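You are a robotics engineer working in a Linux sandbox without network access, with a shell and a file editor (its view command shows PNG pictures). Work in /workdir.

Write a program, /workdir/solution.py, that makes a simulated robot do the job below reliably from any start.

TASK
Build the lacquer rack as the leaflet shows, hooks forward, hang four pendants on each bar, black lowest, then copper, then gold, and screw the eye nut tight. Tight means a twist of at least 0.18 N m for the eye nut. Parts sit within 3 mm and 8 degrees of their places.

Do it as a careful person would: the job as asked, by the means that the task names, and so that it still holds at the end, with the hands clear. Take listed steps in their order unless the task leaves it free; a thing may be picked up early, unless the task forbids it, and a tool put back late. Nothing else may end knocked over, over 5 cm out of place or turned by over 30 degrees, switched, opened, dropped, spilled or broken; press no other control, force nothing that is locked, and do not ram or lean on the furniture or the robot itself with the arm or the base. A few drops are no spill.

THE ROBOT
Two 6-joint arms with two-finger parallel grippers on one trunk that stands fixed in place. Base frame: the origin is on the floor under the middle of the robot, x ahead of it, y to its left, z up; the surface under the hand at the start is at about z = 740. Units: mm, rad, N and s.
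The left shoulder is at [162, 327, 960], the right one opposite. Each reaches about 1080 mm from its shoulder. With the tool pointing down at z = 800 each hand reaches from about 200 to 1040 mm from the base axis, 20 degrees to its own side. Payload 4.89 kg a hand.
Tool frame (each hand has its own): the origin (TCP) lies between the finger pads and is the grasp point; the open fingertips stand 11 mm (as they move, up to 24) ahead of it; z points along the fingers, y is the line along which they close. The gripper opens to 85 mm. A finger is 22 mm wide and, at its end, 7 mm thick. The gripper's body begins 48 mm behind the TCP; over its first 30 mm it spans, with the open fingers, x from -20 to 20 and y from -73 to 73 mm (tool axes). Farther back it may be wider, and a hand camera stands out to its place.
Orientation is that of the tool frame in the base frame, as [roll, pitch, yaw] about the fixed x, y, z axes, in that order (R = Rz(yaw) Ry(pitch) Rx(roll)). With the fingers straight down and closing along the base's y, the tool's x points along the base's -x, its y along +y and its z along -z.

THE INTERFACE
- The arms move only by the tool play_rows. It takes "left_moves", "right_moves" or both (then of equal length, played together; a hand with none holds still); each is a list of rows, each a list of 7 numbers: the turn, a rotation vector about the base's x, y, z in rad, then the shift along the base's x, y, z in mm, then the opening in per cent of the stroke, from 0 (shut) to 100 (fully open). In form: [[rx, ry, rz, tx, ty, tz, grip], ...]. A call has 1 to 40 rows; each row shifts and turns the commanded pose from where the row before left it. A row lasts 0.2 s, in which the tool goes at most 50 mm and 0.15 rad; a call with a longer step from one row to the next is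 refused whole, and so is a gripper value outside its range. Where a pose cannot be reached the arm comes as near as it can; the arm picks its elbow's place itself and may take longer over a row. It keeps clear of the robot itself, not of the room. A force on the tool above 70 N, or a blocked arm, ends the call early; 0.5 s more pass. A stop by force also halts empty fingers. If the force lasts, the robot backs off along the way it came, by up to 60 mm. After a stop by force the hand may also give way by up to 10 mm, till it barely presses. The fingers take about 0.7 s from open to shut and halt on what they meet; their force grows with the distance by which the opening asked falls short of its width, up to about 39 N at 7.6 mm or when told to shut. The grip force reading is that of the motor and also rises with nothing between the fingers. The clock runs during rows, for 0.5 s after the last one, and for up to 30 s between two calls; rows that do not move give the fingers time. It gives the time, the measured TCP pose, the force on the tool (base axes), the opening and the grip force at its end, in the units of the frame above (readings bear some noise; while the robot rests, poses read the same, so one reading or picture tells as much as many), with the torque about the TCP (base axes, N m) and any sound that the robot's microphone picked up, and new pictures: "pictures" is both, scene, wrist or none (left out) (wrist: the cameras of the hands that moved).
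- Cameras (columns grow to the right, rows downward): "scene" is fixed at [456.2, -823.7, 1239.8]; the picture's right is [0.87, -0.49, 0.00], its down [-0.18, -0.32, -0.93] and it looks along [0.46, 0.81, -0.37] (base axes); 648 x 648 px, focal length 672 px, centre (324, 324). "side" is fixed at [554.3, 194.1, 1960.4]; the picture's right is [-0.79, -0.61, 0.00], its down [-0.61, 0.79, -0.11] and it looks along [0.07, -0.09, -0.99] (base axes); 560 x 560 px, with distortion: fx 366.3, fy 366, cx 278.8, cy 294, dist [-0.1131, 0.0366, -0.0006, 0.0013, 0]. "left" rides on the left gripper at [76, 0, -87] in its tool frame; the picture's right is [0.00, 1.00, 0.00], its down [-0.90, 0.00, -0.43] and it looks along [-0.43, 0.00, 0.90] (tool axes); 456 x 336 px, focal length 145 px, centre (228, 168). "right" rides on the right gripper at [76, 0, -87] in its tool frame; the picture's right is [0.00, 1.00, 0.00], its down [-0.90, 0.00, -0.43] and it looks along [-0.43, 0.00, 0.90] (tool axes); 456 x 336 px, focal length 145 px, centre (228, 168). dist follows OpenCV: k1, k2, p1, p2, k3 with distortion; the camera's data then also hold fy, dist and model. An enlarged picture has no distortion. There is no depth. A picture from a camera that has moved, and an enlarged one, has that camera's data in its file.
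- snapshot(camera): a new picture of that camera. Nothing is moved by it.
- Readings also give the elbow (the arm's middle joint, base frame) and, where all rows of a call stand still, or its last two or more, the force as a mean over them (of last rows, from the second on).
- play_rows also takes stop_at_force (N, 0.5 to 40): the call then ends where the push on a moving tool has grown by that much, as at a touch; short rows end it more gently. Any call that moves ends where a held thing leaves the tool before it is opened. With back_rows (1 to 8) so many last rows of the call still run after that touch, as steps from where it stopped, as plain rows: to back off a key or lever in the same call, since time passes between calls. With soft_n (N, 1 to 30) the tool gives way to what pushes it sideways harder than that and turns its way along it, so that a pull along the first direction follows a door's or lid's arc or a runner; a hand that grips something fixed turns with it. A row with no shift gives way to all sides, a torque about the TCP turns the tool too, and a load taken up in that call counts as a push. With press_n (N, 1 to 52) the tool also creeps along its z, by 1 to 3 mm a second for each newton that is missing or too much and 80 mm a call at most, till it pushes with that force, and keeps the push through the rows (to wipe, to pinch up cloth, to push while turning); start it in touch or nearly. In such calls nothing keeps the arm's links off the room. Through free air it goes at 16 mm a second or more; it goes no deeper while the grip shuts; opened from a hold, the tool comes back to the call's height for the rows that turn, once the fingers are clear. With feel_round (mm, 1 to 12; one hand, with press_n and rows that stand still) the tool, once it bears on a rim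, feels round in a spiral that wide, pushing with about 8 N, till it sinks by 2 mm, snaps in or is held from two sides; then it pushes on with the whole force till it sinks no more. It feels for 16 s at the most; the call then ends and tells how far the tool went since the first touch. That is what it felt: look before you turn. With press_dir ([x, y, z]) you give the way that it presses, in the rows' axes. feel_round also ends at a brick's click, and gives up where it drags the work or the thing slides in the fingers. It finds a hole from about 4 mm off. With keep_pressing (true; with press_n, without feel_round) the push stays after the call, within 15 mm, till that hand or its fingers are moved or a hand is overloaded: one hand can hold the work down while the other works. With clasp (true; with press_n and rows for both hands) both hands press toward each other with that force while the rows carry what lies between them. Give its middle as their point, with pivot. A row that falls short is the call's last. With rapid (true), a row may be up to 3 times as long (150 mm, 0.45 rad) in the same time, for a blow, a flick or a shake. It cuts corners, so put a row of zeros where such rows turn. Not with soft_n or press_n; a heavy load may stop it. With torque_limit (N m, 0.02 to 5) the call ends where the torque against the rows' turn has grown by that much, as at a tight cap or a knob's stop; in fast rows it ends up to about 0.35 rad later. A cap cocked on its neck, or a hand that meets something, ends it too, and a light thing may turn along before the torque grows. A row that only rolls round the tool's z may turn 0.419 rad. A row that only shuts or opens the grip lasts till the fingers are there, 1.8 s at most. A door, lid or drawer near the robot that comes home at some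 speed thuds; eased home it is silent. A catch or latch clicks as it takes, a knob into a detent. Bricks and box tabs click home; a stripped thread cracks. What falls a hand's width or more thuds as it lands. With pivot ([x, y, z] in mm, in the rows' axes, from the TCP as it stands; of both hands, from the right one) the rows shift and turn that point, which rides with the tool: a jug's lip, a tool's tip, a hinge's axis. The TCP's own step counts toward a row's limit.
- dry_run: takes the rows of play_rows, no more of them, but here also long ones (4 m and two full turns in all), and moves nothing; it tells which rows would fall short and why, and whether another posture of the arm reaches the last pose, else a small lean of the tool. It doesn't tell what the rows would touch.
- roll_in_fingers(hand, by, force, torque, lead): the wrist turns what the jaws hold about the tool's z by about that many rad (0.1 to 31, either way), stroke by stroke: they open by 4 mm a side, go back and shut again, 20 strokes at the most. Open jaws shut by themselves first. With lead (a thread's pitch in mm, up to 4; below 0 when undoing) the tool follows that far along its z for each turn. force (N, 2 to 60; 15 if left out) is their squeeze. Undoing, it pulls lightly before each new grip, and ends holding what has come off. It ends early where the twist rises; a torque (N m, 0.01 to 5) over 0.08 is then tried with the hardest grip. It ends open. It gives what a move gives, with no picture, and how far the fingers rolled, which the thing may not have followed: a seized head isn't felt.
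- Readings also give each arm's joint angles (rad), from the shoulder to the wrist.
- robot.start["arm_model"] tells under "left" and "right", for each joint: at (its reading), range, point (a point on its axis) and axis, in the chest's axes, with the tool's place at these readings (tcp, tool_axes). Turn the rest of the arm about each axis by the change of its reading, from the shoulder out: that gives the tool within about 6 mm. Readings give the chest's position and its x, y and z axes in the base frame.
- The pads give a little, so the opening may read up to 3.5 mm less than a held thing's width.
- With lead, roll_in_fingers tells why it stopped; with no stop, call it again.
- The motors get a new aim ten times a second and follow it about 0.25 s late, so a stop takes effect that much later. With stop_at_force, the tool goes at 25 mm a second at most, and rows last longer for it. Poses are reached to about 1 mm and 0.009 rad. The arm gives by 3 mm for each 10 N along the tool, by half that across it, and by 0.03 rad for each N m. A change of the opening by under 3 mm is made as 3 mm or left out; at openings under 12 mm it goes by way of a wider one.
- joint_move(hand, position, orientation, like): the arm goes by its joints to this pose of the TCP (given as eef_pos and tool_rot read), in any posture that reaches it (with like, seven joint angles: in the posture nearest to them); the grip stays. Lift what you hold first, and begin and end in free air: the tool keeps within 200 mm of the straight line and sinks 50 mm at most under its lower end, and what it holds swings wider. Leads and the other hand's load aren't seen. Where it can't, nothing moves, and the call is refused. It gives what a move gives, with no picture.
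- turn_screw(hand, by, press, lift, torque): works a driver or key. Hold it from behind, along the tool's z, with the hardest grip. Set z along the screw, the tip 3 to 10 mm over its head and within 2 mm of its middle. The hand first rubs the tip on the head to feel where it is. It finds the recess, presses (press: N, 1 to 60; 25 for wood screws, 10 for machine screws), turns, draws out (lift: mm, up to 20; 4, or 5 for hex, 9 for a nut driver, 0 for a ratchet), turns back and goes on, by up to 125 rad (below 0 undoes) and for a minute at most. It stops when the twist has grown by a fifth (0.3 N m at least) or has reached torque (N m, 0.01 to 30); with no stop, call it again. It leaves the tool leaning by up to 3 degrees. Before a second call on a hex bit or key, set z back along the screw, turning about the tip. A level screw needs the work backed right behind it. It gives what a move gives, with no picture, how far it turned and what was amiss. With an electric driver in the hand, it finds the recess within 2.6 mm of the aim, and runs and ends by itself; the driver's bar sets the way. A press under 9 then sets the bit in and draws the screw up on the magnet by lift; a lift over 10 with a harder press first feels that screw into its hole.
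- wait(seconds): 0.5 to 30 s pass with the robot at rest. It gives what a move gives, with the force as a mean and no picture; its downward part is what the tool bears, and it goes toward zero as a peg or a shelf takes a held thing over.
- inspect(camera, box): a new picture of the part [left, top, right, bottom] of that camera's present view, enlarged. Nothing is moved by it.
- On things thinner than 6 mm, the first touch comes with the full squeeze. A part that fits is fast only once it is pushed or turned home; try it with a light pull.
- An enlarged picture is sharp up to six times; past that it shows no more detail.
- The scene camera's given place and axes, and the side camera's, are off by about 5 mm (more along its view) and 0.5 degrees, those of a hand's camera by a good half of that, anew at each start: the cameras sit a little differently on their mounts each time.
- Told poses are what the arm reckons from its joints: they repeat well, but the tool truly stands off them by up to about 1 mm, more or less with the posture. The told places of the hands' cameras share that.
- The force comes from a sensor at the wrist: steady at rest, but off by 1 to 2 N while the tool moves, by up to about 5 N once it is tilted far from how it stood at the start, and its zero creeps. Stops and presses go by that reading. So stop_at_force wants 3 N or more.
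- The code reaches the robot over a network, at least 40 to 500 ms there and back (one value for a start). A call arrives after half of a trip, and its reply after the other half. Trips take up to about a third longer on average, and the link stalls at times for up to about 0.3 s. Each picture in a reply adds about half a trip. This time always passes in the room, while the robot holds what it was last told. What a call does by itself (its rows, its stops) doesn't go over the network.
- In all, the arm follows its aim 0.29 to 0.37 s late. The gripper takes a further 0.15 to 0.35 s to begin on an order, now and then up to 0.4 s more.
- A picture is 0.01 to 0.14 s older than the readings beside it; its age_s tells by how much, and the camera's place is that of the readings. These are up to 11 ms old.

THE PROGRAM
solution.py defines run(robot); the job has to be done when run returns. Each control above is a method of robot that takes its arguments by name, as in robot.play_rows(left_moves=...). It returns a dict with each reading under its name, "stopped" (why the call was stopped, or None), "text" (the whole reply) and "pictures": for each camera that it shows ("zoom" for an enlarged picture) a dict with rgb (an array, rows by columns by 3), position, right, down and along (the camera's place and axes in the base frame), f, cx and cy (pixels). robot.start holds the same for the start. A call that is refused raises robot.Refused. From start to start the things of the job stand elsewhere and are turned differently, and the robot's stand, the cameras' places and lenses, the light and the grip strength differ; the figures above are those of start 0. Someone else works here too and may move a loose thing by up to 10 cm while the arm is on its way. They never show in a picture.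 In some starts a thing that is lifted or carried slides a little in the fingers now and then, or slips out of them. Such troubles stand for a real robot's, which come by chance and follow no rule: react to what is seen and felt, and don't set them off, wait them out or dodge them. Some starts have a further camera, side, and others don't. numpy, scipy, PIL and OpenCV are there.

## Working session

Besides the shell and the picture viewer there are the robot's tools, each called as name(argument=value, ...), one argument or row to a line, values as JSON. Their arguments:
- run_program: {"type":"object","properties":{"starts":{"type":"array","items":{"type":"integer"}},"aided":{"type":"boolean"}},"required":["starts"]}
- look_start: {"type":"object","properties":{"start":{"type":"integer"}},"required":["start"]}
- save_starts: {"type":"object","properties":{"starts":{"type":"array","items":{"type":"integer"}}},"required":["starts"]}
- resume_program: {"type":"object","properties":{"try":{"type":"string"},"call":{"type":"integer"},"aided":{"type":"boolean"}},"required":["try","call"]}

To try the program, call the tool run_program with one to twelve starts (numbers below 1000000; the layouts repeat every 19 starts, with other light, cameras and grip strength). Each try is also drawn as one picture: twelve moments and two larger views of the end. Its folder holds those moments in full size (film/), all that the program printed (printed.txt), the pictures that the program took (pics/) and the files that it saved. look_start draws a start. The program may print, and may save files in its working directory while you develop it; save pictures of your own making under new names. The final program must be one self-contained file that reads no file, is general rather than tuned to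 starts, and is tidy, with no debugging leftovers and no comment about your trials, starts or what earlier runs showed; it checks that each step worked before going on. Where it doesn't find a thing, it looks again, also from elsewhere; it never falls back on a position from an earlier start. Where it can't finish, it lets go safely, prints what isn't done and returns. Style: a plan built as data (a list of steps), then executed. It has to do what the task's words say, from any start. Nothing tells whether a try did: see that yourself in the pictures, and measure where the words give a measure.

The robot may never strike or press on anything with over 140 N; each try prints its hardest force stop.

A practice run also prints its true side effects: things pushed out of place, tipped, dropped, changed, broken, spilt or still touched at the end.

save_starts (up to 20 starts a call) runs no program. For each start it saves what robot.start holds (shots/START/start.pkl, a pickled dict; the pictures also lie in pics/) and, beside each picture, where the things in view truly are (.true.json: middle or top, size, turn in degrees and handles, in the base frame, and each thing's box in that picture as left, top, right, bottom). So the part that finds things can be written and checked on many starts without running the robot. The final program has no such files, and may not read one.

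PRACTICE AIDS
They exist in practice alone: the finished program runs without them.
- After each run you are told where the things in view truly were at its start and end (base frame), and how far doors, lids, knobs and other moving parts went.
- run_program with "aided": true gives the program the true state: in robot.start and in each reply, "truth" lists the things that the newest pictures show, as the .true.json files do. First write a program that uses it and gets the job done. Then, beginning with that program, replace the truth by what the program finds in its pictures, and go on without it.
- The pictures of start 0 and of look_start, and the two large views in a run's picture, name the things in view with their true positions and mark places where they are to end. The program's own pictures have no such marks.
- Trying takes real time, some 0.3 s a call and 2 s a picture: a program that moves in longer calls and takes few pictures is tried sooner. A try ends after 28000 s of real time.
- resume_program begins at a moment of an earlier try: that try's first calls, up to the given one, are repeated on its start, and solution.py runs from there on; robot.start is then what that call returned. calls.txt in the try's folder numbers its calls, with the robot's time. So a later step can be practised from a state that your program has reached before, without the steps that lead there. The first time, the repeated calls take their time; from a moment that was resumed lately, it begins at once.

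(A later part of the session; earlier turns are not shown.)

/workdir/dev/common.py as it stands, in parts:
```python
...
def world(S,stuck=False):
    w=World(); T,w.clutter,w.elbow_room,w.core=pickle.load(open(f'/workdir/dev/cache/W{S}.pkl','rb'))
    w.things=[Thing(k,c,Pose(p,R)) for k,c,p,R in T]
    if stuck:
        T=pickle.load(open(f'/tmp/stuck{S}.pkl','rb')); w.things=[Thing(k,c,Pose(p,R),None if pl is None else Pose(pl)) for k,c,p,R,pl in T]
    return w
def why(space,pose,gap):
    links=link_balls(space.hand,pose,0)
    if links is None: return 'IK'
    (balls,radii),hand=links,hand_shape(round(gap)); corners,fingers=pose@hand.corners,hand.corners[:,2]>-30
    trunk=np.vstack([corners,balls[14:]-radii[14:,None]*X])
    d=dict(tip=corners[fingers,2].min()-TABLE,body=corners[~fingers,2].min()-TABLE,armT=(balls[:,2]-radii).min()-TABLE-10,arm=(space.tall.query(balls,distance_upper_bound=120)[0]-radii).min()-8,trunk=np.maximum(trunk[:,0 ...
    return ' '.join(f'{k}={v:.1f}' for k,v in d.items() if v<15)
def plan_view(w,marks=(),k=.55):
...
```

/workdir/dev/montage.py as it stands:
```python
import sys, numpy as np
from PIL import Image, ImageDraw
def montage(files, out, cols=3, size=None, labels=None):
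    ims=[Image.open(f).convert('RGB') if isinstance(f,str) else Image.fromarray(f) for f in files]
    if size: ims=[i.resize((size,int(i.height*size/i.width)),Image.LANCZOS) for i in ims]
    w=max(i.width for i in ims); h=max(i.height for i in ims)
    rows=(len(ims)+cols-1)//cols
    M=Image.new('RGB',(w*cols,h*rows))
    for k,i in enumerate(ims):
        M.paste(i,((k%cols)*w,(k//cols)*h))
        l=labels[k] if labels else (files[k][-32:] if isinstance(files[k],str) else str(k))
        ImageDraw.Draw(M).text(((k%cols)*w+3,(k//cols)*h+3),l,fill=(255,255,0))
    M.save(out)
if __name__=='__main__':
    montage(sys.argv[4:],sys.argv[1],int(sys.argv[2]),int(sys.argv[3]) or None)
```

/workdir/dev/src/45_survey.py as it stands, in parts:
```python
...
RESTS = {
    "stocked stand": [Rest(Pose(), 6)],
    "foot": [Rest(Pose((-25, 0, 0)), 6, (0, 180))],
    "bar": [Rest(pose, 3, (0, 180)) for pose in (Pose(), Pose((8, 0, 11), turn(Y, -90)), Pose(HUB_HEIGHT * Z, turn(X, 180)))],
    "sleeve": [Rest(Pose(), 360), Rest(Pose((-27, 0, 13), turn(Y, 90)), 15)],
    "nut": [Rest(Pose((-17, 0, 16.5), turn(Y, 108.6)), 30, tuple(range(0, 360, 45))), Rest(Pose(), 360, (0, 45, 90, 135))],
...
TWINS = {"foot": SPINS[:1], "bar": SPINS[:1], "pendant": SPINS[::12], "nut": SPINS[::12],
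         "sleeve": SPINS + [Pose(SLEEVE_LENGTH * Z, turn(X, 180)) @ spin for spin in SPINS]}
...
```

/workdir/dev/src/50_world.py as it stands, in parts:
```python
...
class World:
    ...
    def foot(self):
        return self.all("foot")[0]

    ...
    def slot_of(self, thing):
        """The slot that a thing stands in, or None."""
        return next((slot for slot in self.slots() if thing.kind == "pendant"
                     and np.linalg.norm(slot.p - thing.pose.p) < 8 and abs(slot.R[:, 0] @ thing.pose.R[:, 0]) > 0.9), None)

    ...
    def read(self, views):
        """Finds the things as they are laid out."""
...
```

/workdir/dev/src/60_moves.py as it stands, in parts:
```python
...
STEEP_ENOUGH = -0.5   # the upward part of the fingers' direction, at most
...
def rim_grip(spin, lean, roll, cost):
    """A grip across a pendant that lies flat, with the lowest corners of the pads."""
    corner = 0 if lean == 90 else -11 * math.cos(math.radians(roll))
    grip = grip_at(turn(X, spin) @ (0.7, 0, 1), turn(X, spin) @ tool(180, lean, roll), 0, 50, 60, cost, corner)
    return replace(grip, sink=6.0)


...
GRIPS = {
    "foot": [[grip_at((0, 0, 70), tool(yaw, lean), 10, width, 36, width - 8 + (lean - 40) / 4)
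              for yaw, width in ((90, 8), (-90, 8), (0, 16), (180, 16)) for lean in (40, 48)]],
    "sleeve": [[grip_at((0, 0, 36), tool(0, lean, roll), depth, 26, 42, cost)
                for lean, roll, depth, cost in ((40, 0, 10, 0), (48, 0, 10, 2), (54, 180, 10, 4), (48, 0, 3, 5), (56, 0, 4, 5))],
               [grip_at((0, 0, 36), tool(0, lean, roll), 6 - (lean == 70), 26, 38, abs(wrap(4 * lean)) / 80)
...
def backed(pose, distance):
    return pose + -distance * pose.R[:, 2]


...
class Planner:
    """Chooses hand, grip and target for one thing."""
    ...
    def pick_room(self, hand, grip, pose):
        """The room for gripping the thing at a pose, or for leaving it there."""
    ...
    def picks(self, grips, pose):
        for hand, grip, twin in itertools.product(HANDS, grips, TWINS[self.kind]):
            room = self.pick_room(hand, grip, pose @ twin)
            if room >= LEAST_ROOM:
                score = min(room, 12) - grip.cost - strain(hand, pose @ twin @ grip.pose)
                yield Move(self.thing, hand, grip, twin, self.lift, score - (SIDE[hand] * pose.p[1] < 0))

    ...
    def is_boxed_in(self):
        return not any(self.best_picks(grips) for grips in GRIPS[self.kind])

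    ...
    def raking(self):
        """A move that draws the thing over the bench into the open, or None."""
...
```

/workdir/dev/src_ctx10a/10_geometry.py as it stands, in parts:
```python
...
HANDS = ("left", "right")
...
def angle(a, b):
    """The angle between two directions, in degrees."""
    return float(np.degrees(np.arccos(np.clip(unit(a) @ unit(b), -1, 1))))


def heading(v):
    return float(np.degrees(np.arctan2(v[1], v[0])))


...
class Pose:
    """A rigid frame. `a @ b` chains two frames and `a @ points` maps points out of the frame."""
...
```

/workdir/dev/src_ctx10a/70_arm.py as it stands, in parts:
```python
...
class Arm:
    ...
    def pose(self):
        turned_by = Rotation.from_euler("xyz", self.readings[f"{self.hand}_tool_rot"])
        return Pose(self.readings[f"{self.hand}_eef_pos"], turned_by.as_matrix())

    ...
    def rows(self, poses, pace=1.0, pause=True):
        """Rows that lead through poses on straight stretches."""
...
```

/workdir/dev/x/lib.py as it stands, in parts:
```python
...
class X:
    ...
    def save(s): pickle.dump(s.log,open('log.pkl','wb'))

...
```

```bash
cd /workdir; cat dev/mock.py; cat dev/common.py; cat dev/build.sh; cat dev/x/trace.py
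```

```text
"""offline planner test with perfect perception: python3 dev/mock.py LAYOUT..."""
exec(open('/workdir/dev/common.py').read())
class Fake:
    class Refused(Exception): pass
    def __init__(s,n):
        s.start=shot(n); s.s=dict(s.start,pictures={},stopped=None); s.P={h:tpose(s.s,h) for h in HANDS}; s.n=0; s.job=None
    def play_rows(s,**kw):
        s.n+=1; s.s['stopped']=None; n=0
        for h in HANDS:
            P=s.P[h]; rows=kw.get(h+'_moves',[])
            assert len(rows)<=40
            for r in rows:
                assert np.linalg.norm(r[3:6])<=50 and np.linalg.norm(r[:3])<=.15,r
                P=P.nudged(np.r_[r[3:6],r[:3]])
                if arm_posture(h,P,.1) is None: print('   NO IK',h,P.p.round(),P.R[:,2].round(2))
            if rows:
                g=rows[-1][6]*.85; s.s[h+'_finger_gap']=g if g>0 else (s.move.grip.width or 22); n=len(rows)
            if 'feel_round' in kw and rows: P=P+-9*Z
            s.P[h]=P; s.s[h+'_eef_pos']=P.p.tolist(); s.s[h+'_tool_rot']=Rotation.from_matrix(P.R).as_euler('xyz').tolist()
        if kw.get('stop_at_force')==5: s.s['stopped']='touch'
        s.s['time']+=1.3+.2*n*(2 if 'stop_at_force' in kw else 1); return dict(s.s)
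    def roll_in_fingers(s,hand,**kw):
        s.P[hand]=s.P[hand]+-5*Z; s.s[hand+'_eef_pos']=s.P[hand].p.tolist(); s.s['time']+=200; return dict(s.s,stopped='twist')
def survey(self):
    for p in LOOKOUTS[:1]: self.move_both({h:lookout(h,p) for h in HANDS})
    if self.world.things:
        pickle.dump([(t.kind,t.colour,t.pose.p,t.pose.R,t.seat and t.seat.p) for t in self.world.things],open(f'/tmp/stuck{S}.pkl','wb')); raise SystemExit('RESURVEY')
    self.surveys+=1
    return []
def read(self,views):
    T,self.clutter,self.elbow_room,self.core=pickle.load(open(f'/workdir/dev/cache/W{S}.pkl','rb'))
    self.things=[Thing(k,c,Pose(p,R)) for k,c,p,R in T]
    self.read_once=True
    print(f' foot yaw {heading(self.foot.pose.R[:,0]):.0f} site {self.site.p[:2].round()}',end='')
Job.survey=survey; World.read=read
import os
Arm.look=lambda s,*a,**k: type('V',(),dict(camera=s.pose@s.mount))
fit=lambda shape,colour,pose,*a,**k: Fit(pose,1,1,100)
def examine(self,thing):
    t=R.move.target
    if R.move.grip.width==RAKE_OPENING: t=thing.pose
    thing.pose=flat(*t.p[:2],77) if t.R[2,2]>.9 and thing.kind=='nut' and R.move.origin.R[2,2]<.9 else t
    self.world.things.append(thing); return True
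Job.examine=examine
best_spin=lambda views,kind,colour,pose,*a: Fit(pose,1,1,100)
_pick=Job.approach
def pick(self,move):
    R.move=move; t=move.thing; at=t.pose@move.twin@move.grip.pose; lv=([i for i,L in enumerate(GRIPS[t.kind]) if any(g is move.grip for g in L)]+['DRAG'])[0]
    if lv=='DRAG': move.origin=t.pose; print(' RAKE',end='')
    if VERB or ALL and t.kind!='pendant' and (lv or move.score<12): print(f"  {t.name} ({t.pose.p[0]:.0f},{t.pose.p[1]:.0f}) {move.hand[0]} L{lv} w{move.grip.width} lean{angle(at.R[:,2],-Z):.0f}>{heading(at.R[:,2]):.0f} s{move.score:.0f}"+('' if lv==0 else f" -> ({move.target.p[0]:.0f},{move.target.p[1]:.0f})"),end=';')
    return _pick(self,move)
Job.approach=pick
_moved=Job.see_moved
def moved(self,move):
    t=move.target
    if move.thing.kind=='pendant' and any(g is move.grip for g in GRIPS['pendant'][2]):
        n=t.R[:,0]*np.sign(t.R[2,0]); move.target=Pose((*t.p[:2],TABLE+1.5),turn(np.cross(n,Z)+1e-9,angle(n,Z))@t.R)
    if move.grip.width==RAKE_OPENING and move.thing.kind=='pendant' and t.p[2]>TABLE+12 and self.world.foot.shape.coloured[0].distance(self.world.foot.pose.inverse()@vec(*t.p[:2],748))>0: move.target=t+-16*Z
    return _moved(self,move)
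Job.see_moved=moved
_route=Space.route
def route(self,start,goal,gap,load=None,*a):
    r=_route(self,start,goal,gap,load,*a)
    if r is None and (a[0]<10 or not getattr(route,'n',0)): route.n=getattr(route,'n',0)+1; print(' (tight route)' if a[0]>10 else ' (felt route)',end='')
    elif r is not None: route.n=0
    else:
        print('\n  NOROUTE',self.hand,gap,[ (chart(self.hand,p)[:3].round(),np.degrees(chart(self.hand,p)[3:]).round(),round(self.room(p,gap,load),1),why(self,p,gap)) for p in (start,goal)])
    return r
Space.route=route
_tr=Trouble.__init__
def tr(self,*a):
    w=JOB.world; pickle.dump([(t.kind,t.colour,t.pose.p,t.pose.R,t.seat and t.seat.p) for t in w.things],open(f'/tmp/stuck{S}.pkl','wb'))
    raise SystemExit('TROUBLE '+a[0]+f' rack {len(w.rack)}')
Trouble.__init__=tr
_ji=Job.__init__
def ji(self,r):
    global JOB; JOB=self; _ji(self,r)
Job.__init__=ji
if '-d' in sys.argv:
    rng=np.random.default_rng(int(os.environ.get('SEED',0))); _fp=Job.fit_part; _done={}
    def fit_part(self,kind,colour,seat):
        if kind!='pendant' or any(t.seat is seat for t in self.world.things): return _fp(self,kind,colour,seat)
        w=self.world; t=[t for t in w.loose if (t.kind,t.colour)==(kind,colour)][0]; old=t.pose
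        while True:
            up=rng.random()<.25; p=w.foot.pose.p+(rng.uniform(-130,260),rng.uniform(-330,330),0)
            t.pose=flat(*p[:2],rng.uniform(0,360))@(Pose(25*Z,turn(X,rng.uniform(0,360))) if up else RESTS['pendant'][0].pose)
            if w.foot.shape.coloured[0].distance(w.foot.pose.inverse()@(p+8*Z))<0: t.pose=t.pose+16.5*Z
            if w.free_round(p[None])[0]>40 and all(o.shape.distance(o.pose.inverse()@(t.pose@t.shape.skin),3)>0 for o in w.things if o is not t): break
        others=[o for o in w.loose if (o.kind,o.colour)==(kind,colour) and o is not t]; t0=time.time(); start=t.pose.p[:2].round()
        for o in others: o.colour='x'
        n=0; Trouble.__init__=_tr
        try:
            while not _fp(self,kind,colour,seat):
                n+=1
                if n>5: raise Trouble('LOOP')
            print(f" {'U' if up else 'F'}{n}/{time.time()-t0:.0f}s",end='',flush=True)
        except Trouble as e:
            print(f"\n  FAIL {colour} y{seat.p[1]:.0f} {'U' if up else 'F'}{n} from {start} rel {(w.foot.pose.inverse()@t.pose.p).round()} now {t.pose.p.round()} up{t.pose.R[2].round(2)} {time.time()-t0:.0f}s: {e}",flush=True)
            pickle.dump([(t.kind,t.colour,t.pose.p,t.pose.R,t.seat and t.seat.p) for t in w.things],open(f'/tmp/stuck{S}.pkl','wb'))
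            t.pose,t.seat=w.foot.pose@seat,seat; self.carrying=None
            for h in HANDS: R.P[h]=home(h); R.play_rows()
            for a in self.arms.values(): a.readings.update(R.s)
        Trouble.__init__=tr
        for o in others: o.colour=colour
        return True
    Job.fit_part=fit_part
VERB='-v' in sys.argv; ALL='-a' in sys.argv
for S in [int(a) for a in sys.argv[1:] if a[0]!='-']:
    t=time.time(); R=Fake(S); print(f'{S}:',end='')
    try: run(R)
    except SystemExit as e: print(e)
    print(f'   [{R.n} calls, sim {R.s["time"]:.0f} s, cpu {time.time()-t:.0f} s]',flush=True)
import sys,pickle,json,glob,time; sys.path.insert(0,'/workdir/dev')
import recs
from montage import montage
exec(compile(recs.source(),'src','exec'))
np.set_printoptions(precision=2,suppress=True,linewidth=200)
def tpose(s,h): return Pose(s[h+'_eef_pos'],Rotation.from_euler('xyz',s[h+'_tool_rot']).as_matrix())
def told(p): return Pose(p['position'],np.array([p['right'],p['down'],p['along']]).T)
def truth(start):
    T={}
    for f in glob.glob(f'/workdir/shots/{start%19}/pics/*.true.json'):
        for t in json.load(open(f))['things']: T[(t['name'],tuple(t['centre']))]=t
    return list(T.values())
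def tpart(t):
    n=t['name']; c=np.array(t['centre']); R=turn(Z,t['yaw']-90)
    if 'foot' in n: return 'foot',Pose(c-25*R[:,0]-119*Z,R)
    if 'bar' in n: return 'bar',Pose(c-11.5*R[:,0]-8*Z,R)
    if 'sleeve' in n: return 'sleeve',Pose(c-27*Z)
    return n.split()[0],Pose(c,R)
def shot(s): return pickle.load(open(f'/workdir/shots/{s}/start.pkl','rb'))
def survey_views(run,zoom=True):
    P=recs.pics(run); M={}
    for p in P:
        if p['cam'] in HANDS and 280<p['f']<300 and p['cam'] not in M: M[p['cam']]=calibrate_mount(p)[0]
    V=[]
    for p in P:
        if p['cam'] in HANDS and (200<p['f']<280 if zoom else p['f']<200):
            h=p['cam']; T=tpose(p['state'],h); v=View(p,T@M[h],T,p['state'][h+'_finger_gap']); v.name=h; v.raw=p['rgb']; V.append(v)
    return V
def with_bench(V):
    for h in HANDS:
        b=bench_colour([v for v in V if v.name==h])
        for v in V:
            if v.name==h: v.bench=b
    return V
def draw(v,items,k=2,crop=None):
    im=cv2.resize(getattr(v,'raw',v.rgb.astype('u1')),None,fx=k,fy=k,interpolation=cv2.INTER_CUBIC); U=[]
    for shape,pose,*o in items:
        p,n,c=outline(shape,pose,v,*o); uv=(v.project(p)+.5)*k-.5; U.append(uv)
        for u,cc in zip(uv,c): im[int(round(u[1])),int(round(u[0]))]=(255,0,255) if cc else (0,255,255)
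    if crop:
        U=np.vstack(U); m=((U.min(0)+U.max(0))/2 if len(U) else np.array([400,300])).astype(int); x=np.clip(m[0]-crop//2,0,im.shape[1]-crop); y=np.clip(m[1]-crop//2,0,im.shape[0]-crop); im=im[y:y+crop,x:x+crop]
    return im
def cached(s):
    V=[]
    for p,c,h,b,n in pickle.load(open(f'/workdir/dev/cache/V{s}.pkl','rb')):
        v=View(p,Pose(*c),Pose(*h),85,b); v.name=n; v.raw=p['rgb']; V.append(v)
    return V
def world(S,stuck=False):
    w=World(); T,w.clutter,w.elbow_room,w.core=pickle.load(open(f'/workdir/dev/cache/W{S}.pkl','rb'))
    w.things=[Thing(k,c,Pose(p,R)) for k,c,p,R in T]
    if stuck:
        T=pickle.load(open(f'/tmp/stuck{S}.pkl','rb')); w.things=[Thing(k,c,Pose(p,R),None if pl is None else Pose(pl)) for k,c,p,R,pl in T]
    return w
def why(space,pose,gap):
    links=link_balls(space.hand,pose,0)
    if links is None: return 'IK'
    (balls,radii),hand=links,hand_shape(round(gap)); corners,fingers=pose@hand.corners,hand.corners[:,2]>-30
    trunk=np.vstack([corners,balls[14:]-radii[14:,None]*X])
    d=dict(tip=corners[fingers,2].min()-TABLE,body=corners[~fingers,2].min()-TABLE,armT=(balls[:,2]-radii).min()-TABLE-10,arm=(space.tall.query(balls,distance_upper_bound=120)[0]-radii).min()-8,trunk=np.maximum(trunk[:,0]-TRUNK_FRONT,np.abs(trunk[:,1])-TRUNK_SIDE).min(),hand=space.distance(hand,pose,15))
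    return ' '.join(f'{k}={v:.1f}' for k,v in d.items() if v<15)
def plan_view(w,marks=(),k=.55):
    im=np.full((int(1000*k),int(1320*k),3),235,'u1'); px=lambda P:np.c_[(660-P[:,1])*k,(1200-P[:,0])*k].round().astype(np.int32)
    er=cv2.resize((w.elbow_room>0).astype('u1')[::-1,::-1],im.shape[1::-1],interpolation=0); im[er==0]=170
    C=w.clutter[np.argsort(w.clutter[:,2])]
    for u,z in zip(px(C),C[:,2]): cv2.circle(im,tuple(map(int,u)),2,(int(min(255,(z-740)*1.2)),80,int(max(0,200-(z-740)))),-1)
    col=dict(green=(0,150,0),white=(255,255,255),slate=(60,70,100),gold=(220,180,0),black=(0,0,0),copper=(200,90,30),brown=(120,80,40))
    for t in w.things:
        for pc in t.shape.pieces: cv2.fillConvexPoly(im,cv2.convexHull(px(t.pose@pc.corners)),col[t.colour])
    for P,c in marks:
        for u in px(np.atleast_2d(P)): cv2.circle(im,tuple(map(int,u)),2,c,-1)
    return im
cd /workdir; if [ "$1" = final ]; then cat dev/src/*.py > solution.py; else cat dev/src/*.py dev/x/trace.py dev/x/rec.py "$@" > solution.py; fi; python3 -c "import ast;ast.parse(open('/workdir/solution.py').read())"; wc -l solution.py


# ---- dev harness: logs fits and moves to trace.txt
_T = open('trace.txt', 'w'); _S = dict(job=None, troubles=0, quiet=False)
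def _log(*a):
    j = _S['job']; arm = j.arms['left']
    print(f"[{arm.robot.n} {arm.readings['time']:.0f}s]", *a, file=_T, flush=True)
def _f(v, d=1): return '(' + ','.join(f'{x:.{d}f}' for x in v) + ')'
_init = Job.__init__
def _new_init(self, robot): _init(self, robot); _S['job'] = self
Job.__init__ = _new_init
_fit = fit
def fit(shape, colour, pose, views, free, others=(), **kw):
    r = _fit(shape, colour, pose, views, free, others, **kw)
    if not _S['quiet']:
        import sys
        kind = [k for k, s in SHAPES.items() if s is shape]; d = pose.step_to(r.pose)
        who = sys._getframe(1).f_code.co_name; who = sys._getframe(2).f_code.co_name if who == 'refit' else who
        _log('  fit', who, kind[0] if kind else '?', f'm{r.match:.2f} e{r.extra:.2f} n{r.count}', 'd', _f(d[:3]), _f(np.degrees(d[3:])), 'at', _f(r.pose.p), f'{heading(r.pose.R[:, 0]):.1f}')
    return r
def _hush(owner, name, tell):
    old = getattr(owner, name) if owner else globals()[name]
    def new(*a, **k):
        was, _S['quiet'] = _S['quiet'], True
        try: r = old(*a, **k)
        finally: _S['quiet'] = was
        if not was: _log(name, tell(r, *a))
        return r
    setattr(owner, name, new) if owner else globals().update({name: new})
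def _tell(t): return f"{t.name[:6]}{_f(t.middle, 0)}up{_f(t.pose.R[2], 2)}"
def _fitted(r): return f"m{r.match:.2f}/{r.worst:.2f} n{r.count} at {_f(r.pose.p)} up{_f(r.pose.R[2], 2)}"
_hush(World, 'read', lambda r, w, *a: (' '.join(t.name[:6] + _f(t.pose.p[:2], 0) for t in w.things if t.kind not in ('pendant', 'stand')), w.lacking()))
_hush(World, 'review', lambda r, w, *a: w.lacking())
_hush(World, 'follow_foot', lambda r, w, *a: _f(w.foot.pose.p))
_hush(World, 'suspects', lambda r, w, *a: ' '.join(map(_tell, r)))
_hush(None, 'search_fallen', lambda r, *a: ' | '.join(map(_fitted, r[:2])))
_hush(None, 'best_spin', lambda r, *a: _fitted(r))
def _dump(owner, name):
    old = getattr(owner, name)
    def new(w, views, *a):
        import pickle
        P = lambda p: p and (p.p, p.R); T = lambda t: (t.kind, t.colour, P(t.pose), P(t.seat), t.sure)
        pickle.dump((list(map(T, w.things)), list(map(T, w.lost)), np.packbits(w.bench), {c: np.packbits(d) for c, d in w.decoys.items()}, w.clutter.astype('f4'), w.elbow_room.astype('f4'),
                     [T(x) if isinstance(x, Thing) else x for x in a]), open(f"{name}{_S['job'].arms['left'].robot.n}.pkl", 'wb'))
        return old(w, views, *a)
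    setattr(owner, name, new)
_dump(World, 'identify'); _dump(World, 'suspects'); _dump(World, 'map_clutter') if 0 else None
_examine = Job.examine
def _new_examine(self, suspect):
    _log('EXAMINE', _tell(suspect)); r = _examine(self, suspect); _log('  ->', _tell(self.world.things[-1]) if r else 'nothing'); return r
Job.examine = _new_examine
_carry_out = carry_out
def carry_out(job, plan):
    import traceback
    def guard(action):
        def guarded(*a):
            try: return action(*a)
            except Trouble: raise
            except Replan: _log('REPLAN'); raise
            except Exception:
                _log('CRASH', traceback.format_exc()); Trouble('crash'); raise
        return guarded
    for step in plan: step.action = guard(step.action)
    return _carry_out(job, plan)
_pick = Job.approach
def _new_pick(self, move):
    t = move.thing; at = t.pose @ move.twin @ move.grip.pose
    _log('PICK', t.name, _f(t.pose.p, 0), move.hand, f'w{move.grip.width} lean{angle(at.R[:, 2], -Z):.0f}>{heading(at.R[:, 2]):.0f} s{move.score:.0f}', '->', _f(move.target.p, 0), 'up', _f(move.target.R[2], 2))
    return _pick(self, move)
Job.approach = _new_pick
_call = Arm.call
def _new_call(self, control, **kw):
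    stopped = _call(self, control, **kw); r = self.readings; h = self.hand
    rows = kw.get(h + '_moves', ())
    if stopped or len(kw) > 1 or len(rows) == 1:
        _log('  ', control[:4], h[0], len(rows), {k[:5]: v for k, v in kw.items() if 'moves' not in k and k != 'hand'}, _f(r[h + '_eef_pos']), 'F', _f(r[h + '_contact_force']), 'gap', self.gap, (stopped or '')[:90])
    return stopped
Arm.call = _new_call
class _Abort(BaseException): pass
def _new_trouble(self, *a):
    _log('TROUBLE', a[0][:150]); _S['troubles'] += 1
    if _S['troubles'] > MAX_TROUBLES: raise _Abort('too many troubles: ' + a[0])
Trouble.__init__ = _new_trouble
MAX_TROUBLES = 10
```

```bash
cd /workdir; export OMP_NUM_THREADS=1 OPENBLAS_NUM_THREADS=1; cat > /tmp/a1.py <<'E'
exec(open('/workdir/dev/common.py').read())
from PIL import Image
ims=[]
for S in (3,6):
    w=world(S,True); t=[t for t in w.loose if t.kind=='pendant' and not w.slot_of(t)][0]
    print(S,t.name,t.pose.p,t.pose.R[2],w.foot.pose.p)
    P=Planner(w,t)
    import collections
    c=collections.Counter()
    best=[]
    for hand in HANDS:
        for g in GRIPS['pendant'][2]:
            for tw in TWINS['pendant']:
                at=t.pose@tw@g.pose
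                if at.R[2,2]>STEEP_ENOUGH: continue
                best.append((P.pick_room(hand,g,t.pose@tw),hand,round(angle(at.R[:,2],-Z)),round(heading(at.R[:,2])),why(P.spaces[hand],at,g.opening),why(P.spaces[hand],backed(at,75),g.opening)))
    best.sort(key=lambda b:-b[0])
    for b in best[:6]: print(b)
    print('boxed',P.is_boxed_in(),'rake',P.raking())
    ims.append(plan_view(w,[(t.pose.p,(255,0,255))]))
Image.fromarray(np.hstack(ims)).save('/workdir/dev/v/m1.png')
E
python3 /tmp/a1.py
```

```text
3 gold pendant [543.51  -0.53 741.5 ] [1. 0. 0.] [ 510.98 -119.56  740.  ]
(np.float64(-0.11902550328356654), 'left', 20, -157, 'tip=5.3 arm=-0.1 hand=-3.5', 'hand=-1.9')
(np.float64(-0.11902550328356654), 'left', 20, -157, 'tip=5.3 arm=-0.1 hand=-3.5', 'hand=-1.9')
(np.float64(-0.20050794414122386), 'left', 38, 23, 'tip=5.7 hand=-0.0', 'hand=0.4')
(np.float64(-0.4024909018509444), 'left', 20, 3, 'tip=5.3 arm=3.4 hand=-0.3', 'hand=-3.2')
(np.float64(-0.40249090185094794), 'left', 20, 3, 'tip=5.3 arm=3.4 hand=-0.3', 'hand=-3.2')
(np.float64(-0.5025988883691817), 'left', 38, -117, 'tip=5.7 hand=-10.9', '')
boxed True rake NoneTraceback (most recent call last):
  File "/tmp/a1.py", line 20, in <module>
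    ims.append(plan_view(w,[(t.pose.p,(255,0,255))]))
               ~~~~~~~~~^^^^^^^^^^^^^^^^^^^^^^^^^^^^
  File "<string>", line 68, in plan_view
KeyError: 'x'
```

View /workdir/dev/v/m1.png

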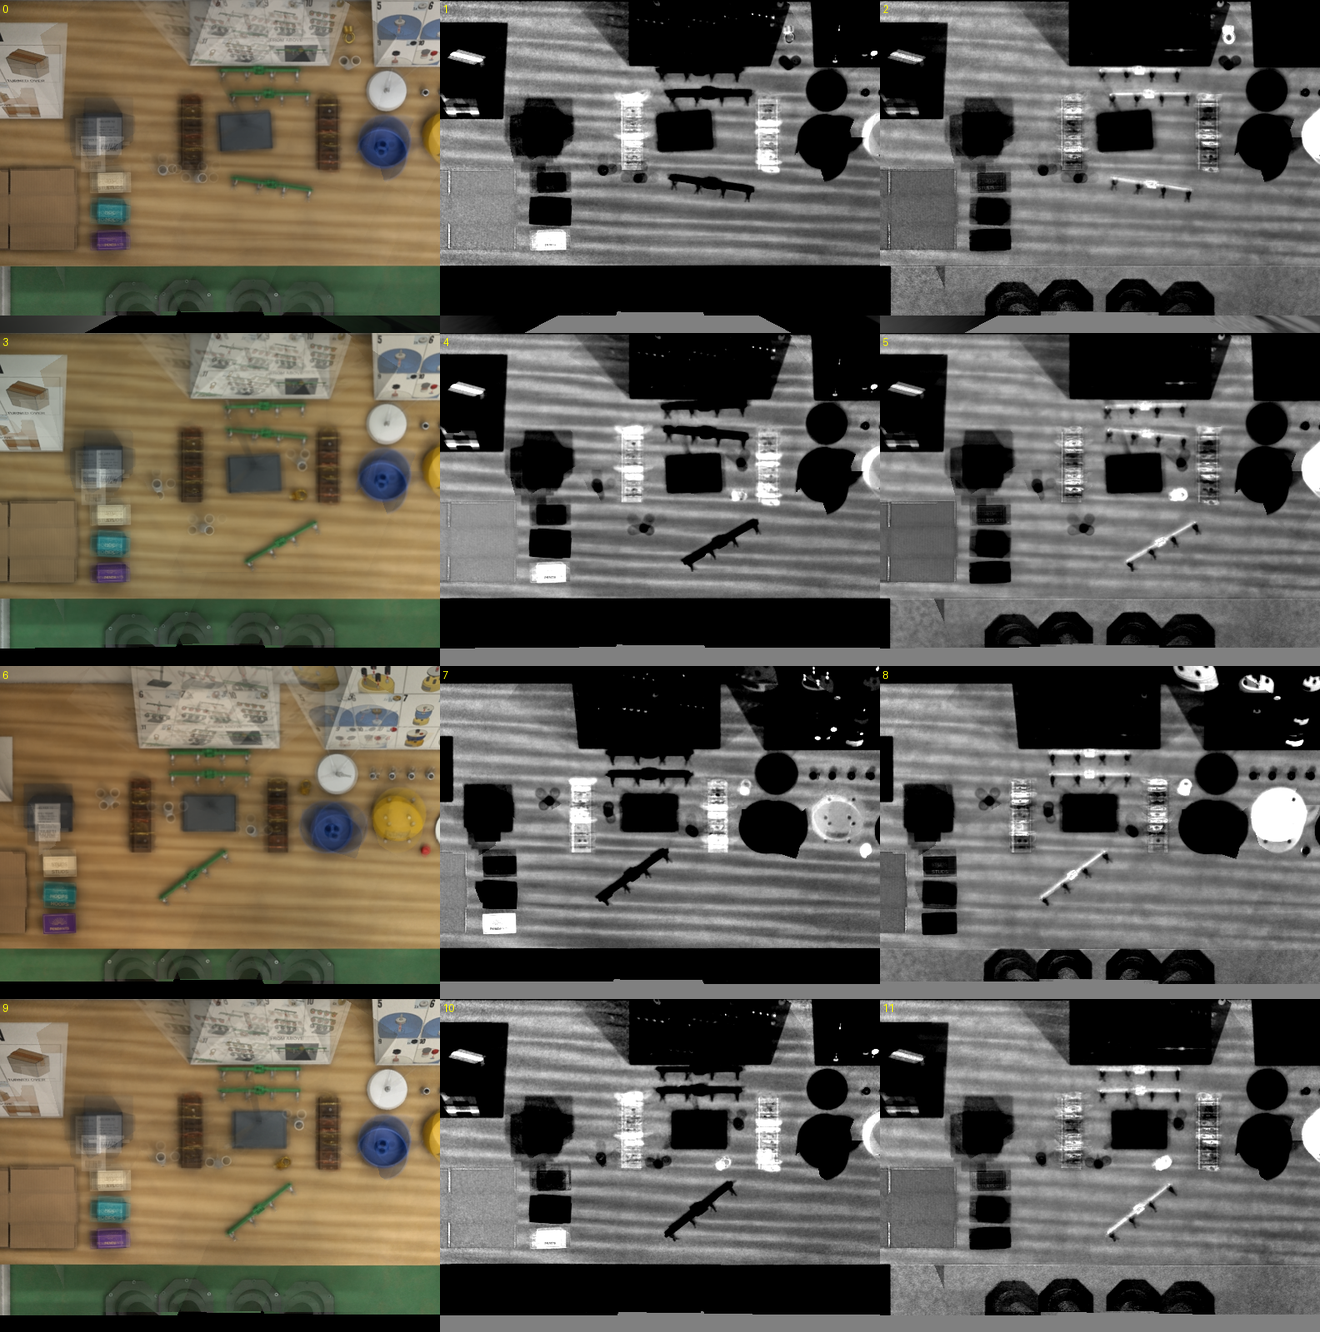

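```bash
cd /workdir; export OMP_NUM_THREADS=1 OPENBLAS_NUM_THREADS=1; sed -i "s/col\[t.colour\]/col.get(t.colour,(128,128,128))/" dev/common.py; python3 /tmp/a1.py | cut -c1-150
```

```text
3 gold pendant [543.51  -0.53 741.5 ] [1. 0. 0.] [ 510.98 -119.56  740.  ]
(np.float64(-0.11902550328356654), 'left', 20, -157, 'tip=5.3 arm=-0.1 hand=-3.5', 'hand=-1.9')
(np.float64(-0.11902550328356654), 'left', 20, -157, 'tip=5.3 arm=-0.1 hand=-3.5', 'hand=-1.9')
(np.float64(-0.20050794414122386), 'left', 38, 23, 'tip=5.7 hand=-0.0', 'hand=0.4')
(np.float64(-0.4024909018509444), 'left', 20, 3, 'tip=5.3 arm=3.4 hand=-0.3', 'hand=-3.2')
(np.float64(-0.40249090185094794), 'left', 20, 3, 'tip=5.3 arm=3.4 hand=-0.3', 'hand=-3.2')
(np.float64(-0.5025988883691817), 'left', 38, -117, 'tip=5.7 hand=-10.9', '')
boxed True rake None
6 gold pendant [486.34  25.79 781.5 ] [ 0.   -0.12  0.99] [532.63  80.14 740.  ]
(np.float64(1.2362702911926036), 'left', 57, -24, 'tip=7.2 hand=-0.1', 'trunk=-18.2')
(np.float64(1.2362702911926036), 'right', 57, -24, 'tip=7.2 hand=-0.1', 'trunk=-24.2')
(np.float64(1.1407634873169101), 'left', 55, -35, 'tip=8.4 hand=-0.1', 'trunk=4.3')
(np.float64(1.1407634873169101), 'right', 55, -35, 'tip=8.4 hand=-0.1', 'trunk=5.3')
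(np.float64(1.0967082671720405), 'left', 54, -41, 'tip=9.0 hand=-0.1', '')
(np.float64(1.0967082671720405), 'right', 54, -41, 'tip=9.0 hand=-0.1', '')
boxed True rake None
```

View /workdir/dev/v/m1.png

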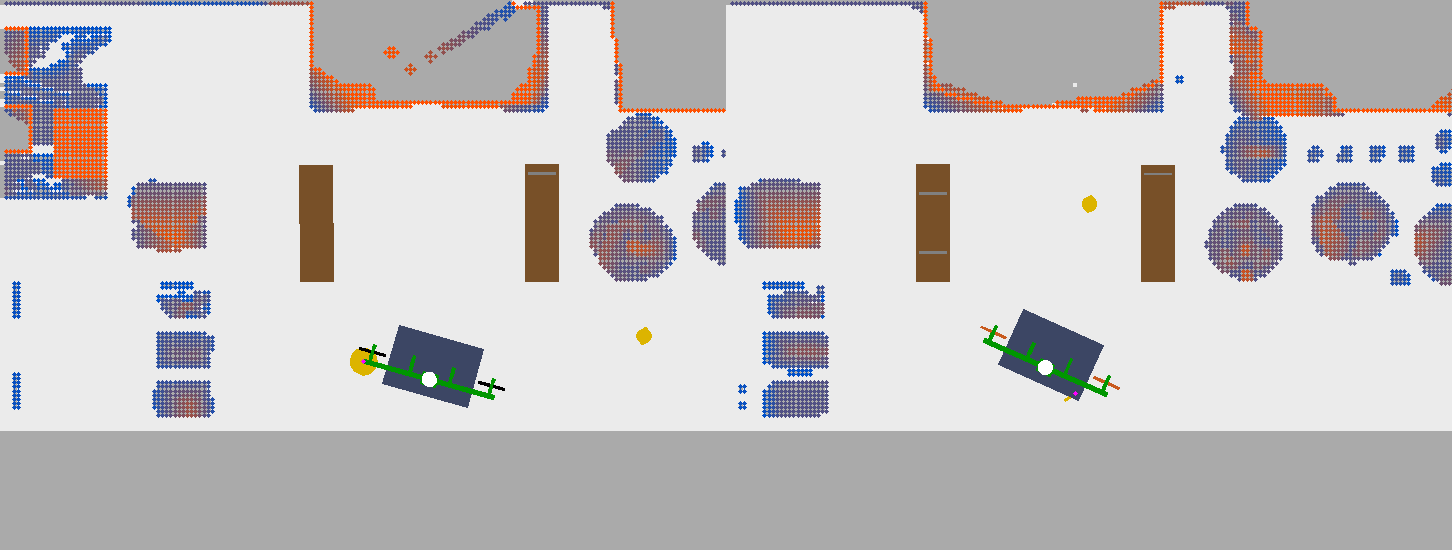

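```bash
cd /workdir; ls runs | sed 's/_.*//' | sort | uniq -c | tr '\n' ' '; echo; for r in runs/0{1[5-9],2}*; do if [ -f $r/trace.txt ]; then grep -H -A60 -E "TROUBLE.*(left the|has left)" $r/trace.txt | grep -E "TROUBLE.*(left the|has left)|  -> " | cut -c6-150 | head -6; fi; done | head -90; cat dev/faults.py
```

```text
      1 002       1 003       1 004       1 005       1 008       4 009       1 010       1 011      12 012       3 013       4 014       1 015       1 016       4 017       8 018       1 019       1 020       8 021       8 022       8 023       8 024       9 025       4 026 
018_start14/trace.txt:[121 234s] TROUBLE the left hand didn't get there: stopped in row 5 (left hand): the held thing left the tool; the commande
018_start2/trace.txt:[76 164s] TROUBLE the right hand didn't get there: stopped in row 3 (right hand): the held thing left the tool; the commande
018_start4/trace.txt:[59 114s] TROUBLE the right hand didn't get there: stopped in row 8 (right hand): the held thing left the tool; the commande
018_start4/trace.txt:[300 634s] TROUBLE the right hand didn't get there: stopped in row 24 (right hand): the held thing left the tool; the comman
018_start6/trace.txt:[70 140s] TROUBLE the left hand didn't get there: stopped in row 26 (left hand): the held thing left the tool; the commanded
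018_start6/trace.txt:[146 302s] TROUBLE the right hand didn't get there: stopped in row 12 (right hand): the held thing left the tool; the comman
021_start11/trace.txt:[65 139s] TROUBLE stopped in row 1 (right hand): the held thing left the tool; the commanded pose is now the measured one
021_start11/trace.txt-[103 207s]   -> nut(1032,-288,754)up(-0.95,0.00,-0.32)
021_start11/trace.txt-[147 302s]   -> nut(1046,-280,754)up(-0.95,0.00,-0.32)
021_start5/trace.txt:[154 445s] TROUBLE stopped in row 5 (left hand): the held thing left the tool; the commanded pose is now the measured one
021_start5/trace.txt-[200 550s]   -> black (684,203,763)up(0.40,-0.50,-0.77)
021_start5/trace.txt:[205 588s] TROUBLE stopped in row 6 (left hand): the held thing left the tool; the commanded pose is now the measured one
021_start5/trace.txt-[251 692s]   -> black (763,235,765)up(0.02,0.44,-0.90)
021_start6/trace.txt:[40 84s] TROUBLE stopped in row 26 (left hand): the held thing left the tool; the commanded pose is now the measured one
021_start6/trace.txt-[119 242s]   -> nut(830,-25,754)up(-0.95,0.00,-0.32)
021_start6/trace.txt-[134 294s]   -> nut(833,-2,749)up(0.00,-0.00,1.00)
022_start6/trace.txt:[76 184s] TROUBLE stopped in row 25 (left hand): the held thing left the tool; the commanded pose is now the measured one
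022_start6/trace.txt-[145 321s]   -> nut(860,-24,754)up(-0.95,0.00,-0.32)
022_start6/trace.txt-[160 374s]   -> nut(831,-2,749)up(-0.00,0.00,1.00)
022_start6/trace.txt:[388 910s] TROUBLE stopped in row 5 (left hand): the held thing left the tool; the commanded pose is now the measured one
022_start6/trace.txt-[433 994s]   -> gold p(740,0,742)up(1.00,-0.00,0.00)
023_start21/trace.txt:[41 87s] TROUBLE stopped in row 12 (left hand): the held thing left the tool; the commanded pose is now the measured one
023_start21/trace.txt-[73 158s]   -> bar(491,103,749)up(-0.00,-0.00,1.00)
023_start21/trace.txt:[115 280s] TROUBLE stopped in row 3 (right hand): the held thing left the tool; the commanded pose is now the measured one
023_start21/trace.txt-[155 365s]   -> nut(765,-389,754)up(0.95,0.00,-0.32)
023_start21/trace.txt-[170 431s]   -> nut(525,-422,754)up(0.95,0.00,-0.32)
023_start22/trace.txt:[41 87s] TROUBLE stopped in row 2 (right hand): the held thing left the tool; the commanded pose is now the measured one
023_start22/trace.txt-[110 216s]   -> nut(949,-232,754)up(-0.95,0.00,-0.32)
023_start22/trace.txt-[125 276s]   -> nut(592,-359,749)up(0.00,0.00,1.00)
023_start26/trace.txt:[30 65s] TROUBLE stopped in row 5 (right hand): the held thing left the tool; the commanded pose is now the measured one
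023_start26/trace.txt-[62 131s]   -> bar(479,-137,749)up(0.00,0.00,1.00)
023_start26/trace.txt-[125 293s]   -> nut(681,-141,754)up(0.95,-0.00,-0.32)
023_start26/trace.txt:[174 474s] TROUBLE stopped in row 4 (left hand): the held thing left the tool; the commanded pose is now the measured one
023_start26/trace.txt-[219 563s]   -> black (555,134,765)up(0.00,0.05,-1.00)
023_start26/trace.txt-[235 615s]   -> nut(650,-151,749)up(-0.00,0.00,1.00)
024_start13/trace.txt:[30 59s] TROUBLE stopped in row 8 (right hand): the held thing left the tool; the commanded pose is now the measured one
024_start13/trace.txt-[62 118s]   -> bar(577,-250,749)up(0.00,-0.00,1.00)
024_start13/trace.txt-[115 254s]   -> nut(740,-181,749)up(0.00,-0.00,1.00)
024_start13/trace.txt:[130 306s] TROUBLE stopped in row 5 (right hand): the held thing left the tool; the commanded pose is now the measured one
024_start13/trace.txt-[170 374s]   -> bar(978,-136,749)up(0.00,-0.00,1.00)
024_start5/trace.txt:[321 996s] TROUBLE stopped in row 6 (right hand): the held thing left the tool; the commanded pose is now the measured one
024_start5/trace.txt-[366 1105s]   -> black (795,-22,765)up(0.00,-0.60,0.80)
024_start5/trace.txt-[416 1250s]   -> black (649,-36,742)up(1.00,0.00,-0.00)
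024_start7/trace.txt:[188 514s] TROUBLE stopped in row 7 (right hand): the held thing left the tool; the commanded pose is now the measured one
024_start7/trace.txt-[232 599s]   -> nut(669,-141,749)up(0.00,0.00,1.00)
024_start7/trace.txt-[247 660s]   -> nut(650,-120,749)up(0.00,-0.00,1.00)
024_start8/trace.txt:[297 831s] TROUBLE stopped in row 3 (right hand): the held thing left the tool; the commanded pose is now the measured one
024_start8/trace.txt-[342 912s]   -> black (344,-89,742)up(1.00,-0.00,0.00)
025_start29/trace.txt:[30 67s] TROUBLE stopped in row 10 (right hand): the held thing left the tool; the commanded pose is now the measured one
025_start29/trace.txt-[62 133s]   -> bar(562,-286,749)up(0.00,-0.00,1.00)
025_start29/trace.txt-[87 209s]   -> nut(589,-330,749)up(-0.00,-0.00,1.00)
025_start32/trace.txt:[316 1058s] TROUBLE stopped in row 6 (right hand): the held thing left the tool; the commanded pose is now the measured one
025_start32/trace.txt-[360 1163s]   -> bar(559,-414,749)up(-0.00,-0.00,1.00)
025_start32/trace.txt-[367 1204s]   -> nothing
025_start32/trace.txt-[374 1239s]   -> nothing
025_start32/trace.txt-[380 1273s]   -> nothing
025_start32/trace.txt-[386 1308s]   -> nothing
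025_start36/trace.txt:[236 622s] TROUBLE stopped in row 8 (right hand): the held thing left the tool; the commanded pose is now the measured one
025_start36/trace.txt-[281 710s]   -> bar(546,-207,749)up(0.00,-0.00,1.00)
025_start36/trace.txt:[323 820s] TROUBLE stopped in row 5 (left hand): the held thing left the tool; the commanded pose is now the measured one
025_start36/trace.txt-[369 910s]   -> copper(885,285,770)up(0.00,0.00,1.00)
025_start37/trace.txt:[30 84s] TROUBLE stopped in row 10 (right hand): the held thing left the tool; the commanded pose is now the measured one
025_start37/trace.txt-[62 164s]   -> nut(532,-160,754)up(0.95,-0.00,-0.32)
025_start37/trace.txt-[77 239s]   -> nut(532,-181,749)up(-0.00,-0.00,1.00)
025_start37/trace.txt:[169 510s] TROUBLE stopped in row 4 (left hand): the held thing left the tool; the commanded pose is now the measured one
025_start37/trace.txt-[215 621s]   -> black (762,235,770)up(0.00,0.00,1.00)
025_start37/trace.txt:[268 782s] TROUBLE stopped in row 4 (left hand): the held thing left the tool; the commanded pose is now the measured one
"""python3 dev/faults.py "{start: [(kind, nth, share)]}" [last step] -> /tmp/faults.py"""
import sys,pickle
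F=eval(sys.argv[1]); K={int(round(sum(pickle.load(open(f'/workdir/shots/{s}/start.pkl','rb'))['left_eef_pos'][:2])*10)):f for s,f in F.items()}
assert len(K)==len(F)
t=f'\n_FAULTS = {K}\n'
if len(sys.argv)>2: t+=f'''_make = make_plan
def make_plan():
    p = _make(); return p[:[s.what for s in p].index({sys.argv[2]!r}) + 1] + p[-2:]
'''
open('/tmp/faults.py','w').write(open('/workdir/dev/x/fault.py').read()+t)
```

```bash
cd /workdir; export OMP_NUM_THREADS=1 OPENBLAS_NUM_THREADS=1; cat > /tmp/a2.py <<'E'
exec(open('/workdir/dev/common.py').read())
S=int(sys.argv[1]); w=world(S,True); t=[t for t in w.loose if t.kind=='pendant' and not w.slot_of(t)][0]
print(len(w.rack))
def grid(extra,lift):
    G=GRIPS['pendant'][2]+[rim_grip(spin,lean,roll,2+(90-lean)/10) for spin in range(0,360,20) for lean,roll in extra]
    P=Planner(w,t); P.lift=lift; rows=[]
    for x in range(110,-70,-25):
        row=''
        for y in range(170,-171,-20):
            on=-30<x<80 and abs(y)<80
            near=(-55<x<105 and abs(y)<105)
            if near and not on or math.hypot(x,y)<39: row+=' '; continue
            t.pose=w.foot.pose@Pose((x,y,16.5*on))@RESTS['pendant'][0].pose
            row+='.' if next(P.picks(G,t.pose),None) else '#'
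        rows.append(row)
    return rows
R=[grid((),20),grid(((40,180),(32,180)),20),grid(((40,180),(32,180)),6)]
for r in zip(*R): print(' | '.join(r))
E
time python3 /tmp/a2.py 3; python3 /tmp/a2.py 6
```

```text
17
.................. | .................. | ..................
....          .... | ....          .... | ....          ....
...# ........ .... | ...# ........ .... | ...# ........ ....
..## ###  ### ##.. | ...# ...  ... #... | .... ...  ... ....
..## ##    ## ##.. | .... ##    ## .... | .... ##    ## ....
..## .#    #. ##.. | ...# ..    #. #... | ...# ..    #. #...
....          .... | ....          .... | ....          ....
.................. | .................. | ..................
15
.................. | .................. | ..................
....          .... | ....          .... | ....          ....
...# ........ .... | ...# ........ .... | ...# ........ ....
..## ###  ### ##.. | ...# ...  ... #... | .... ...  ... ....
..## ##    ## ##.. | .... ##    ## .... | .... ##    ## ....
..## ##    #. ##.. | ...# ..    #. #... | .... ..    #. ....
....          .... | ....          .... | ....          ....
.................. | .................. | ..................
real	0m20.157s
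user	0m20.072s
sys	0m0.072s
```

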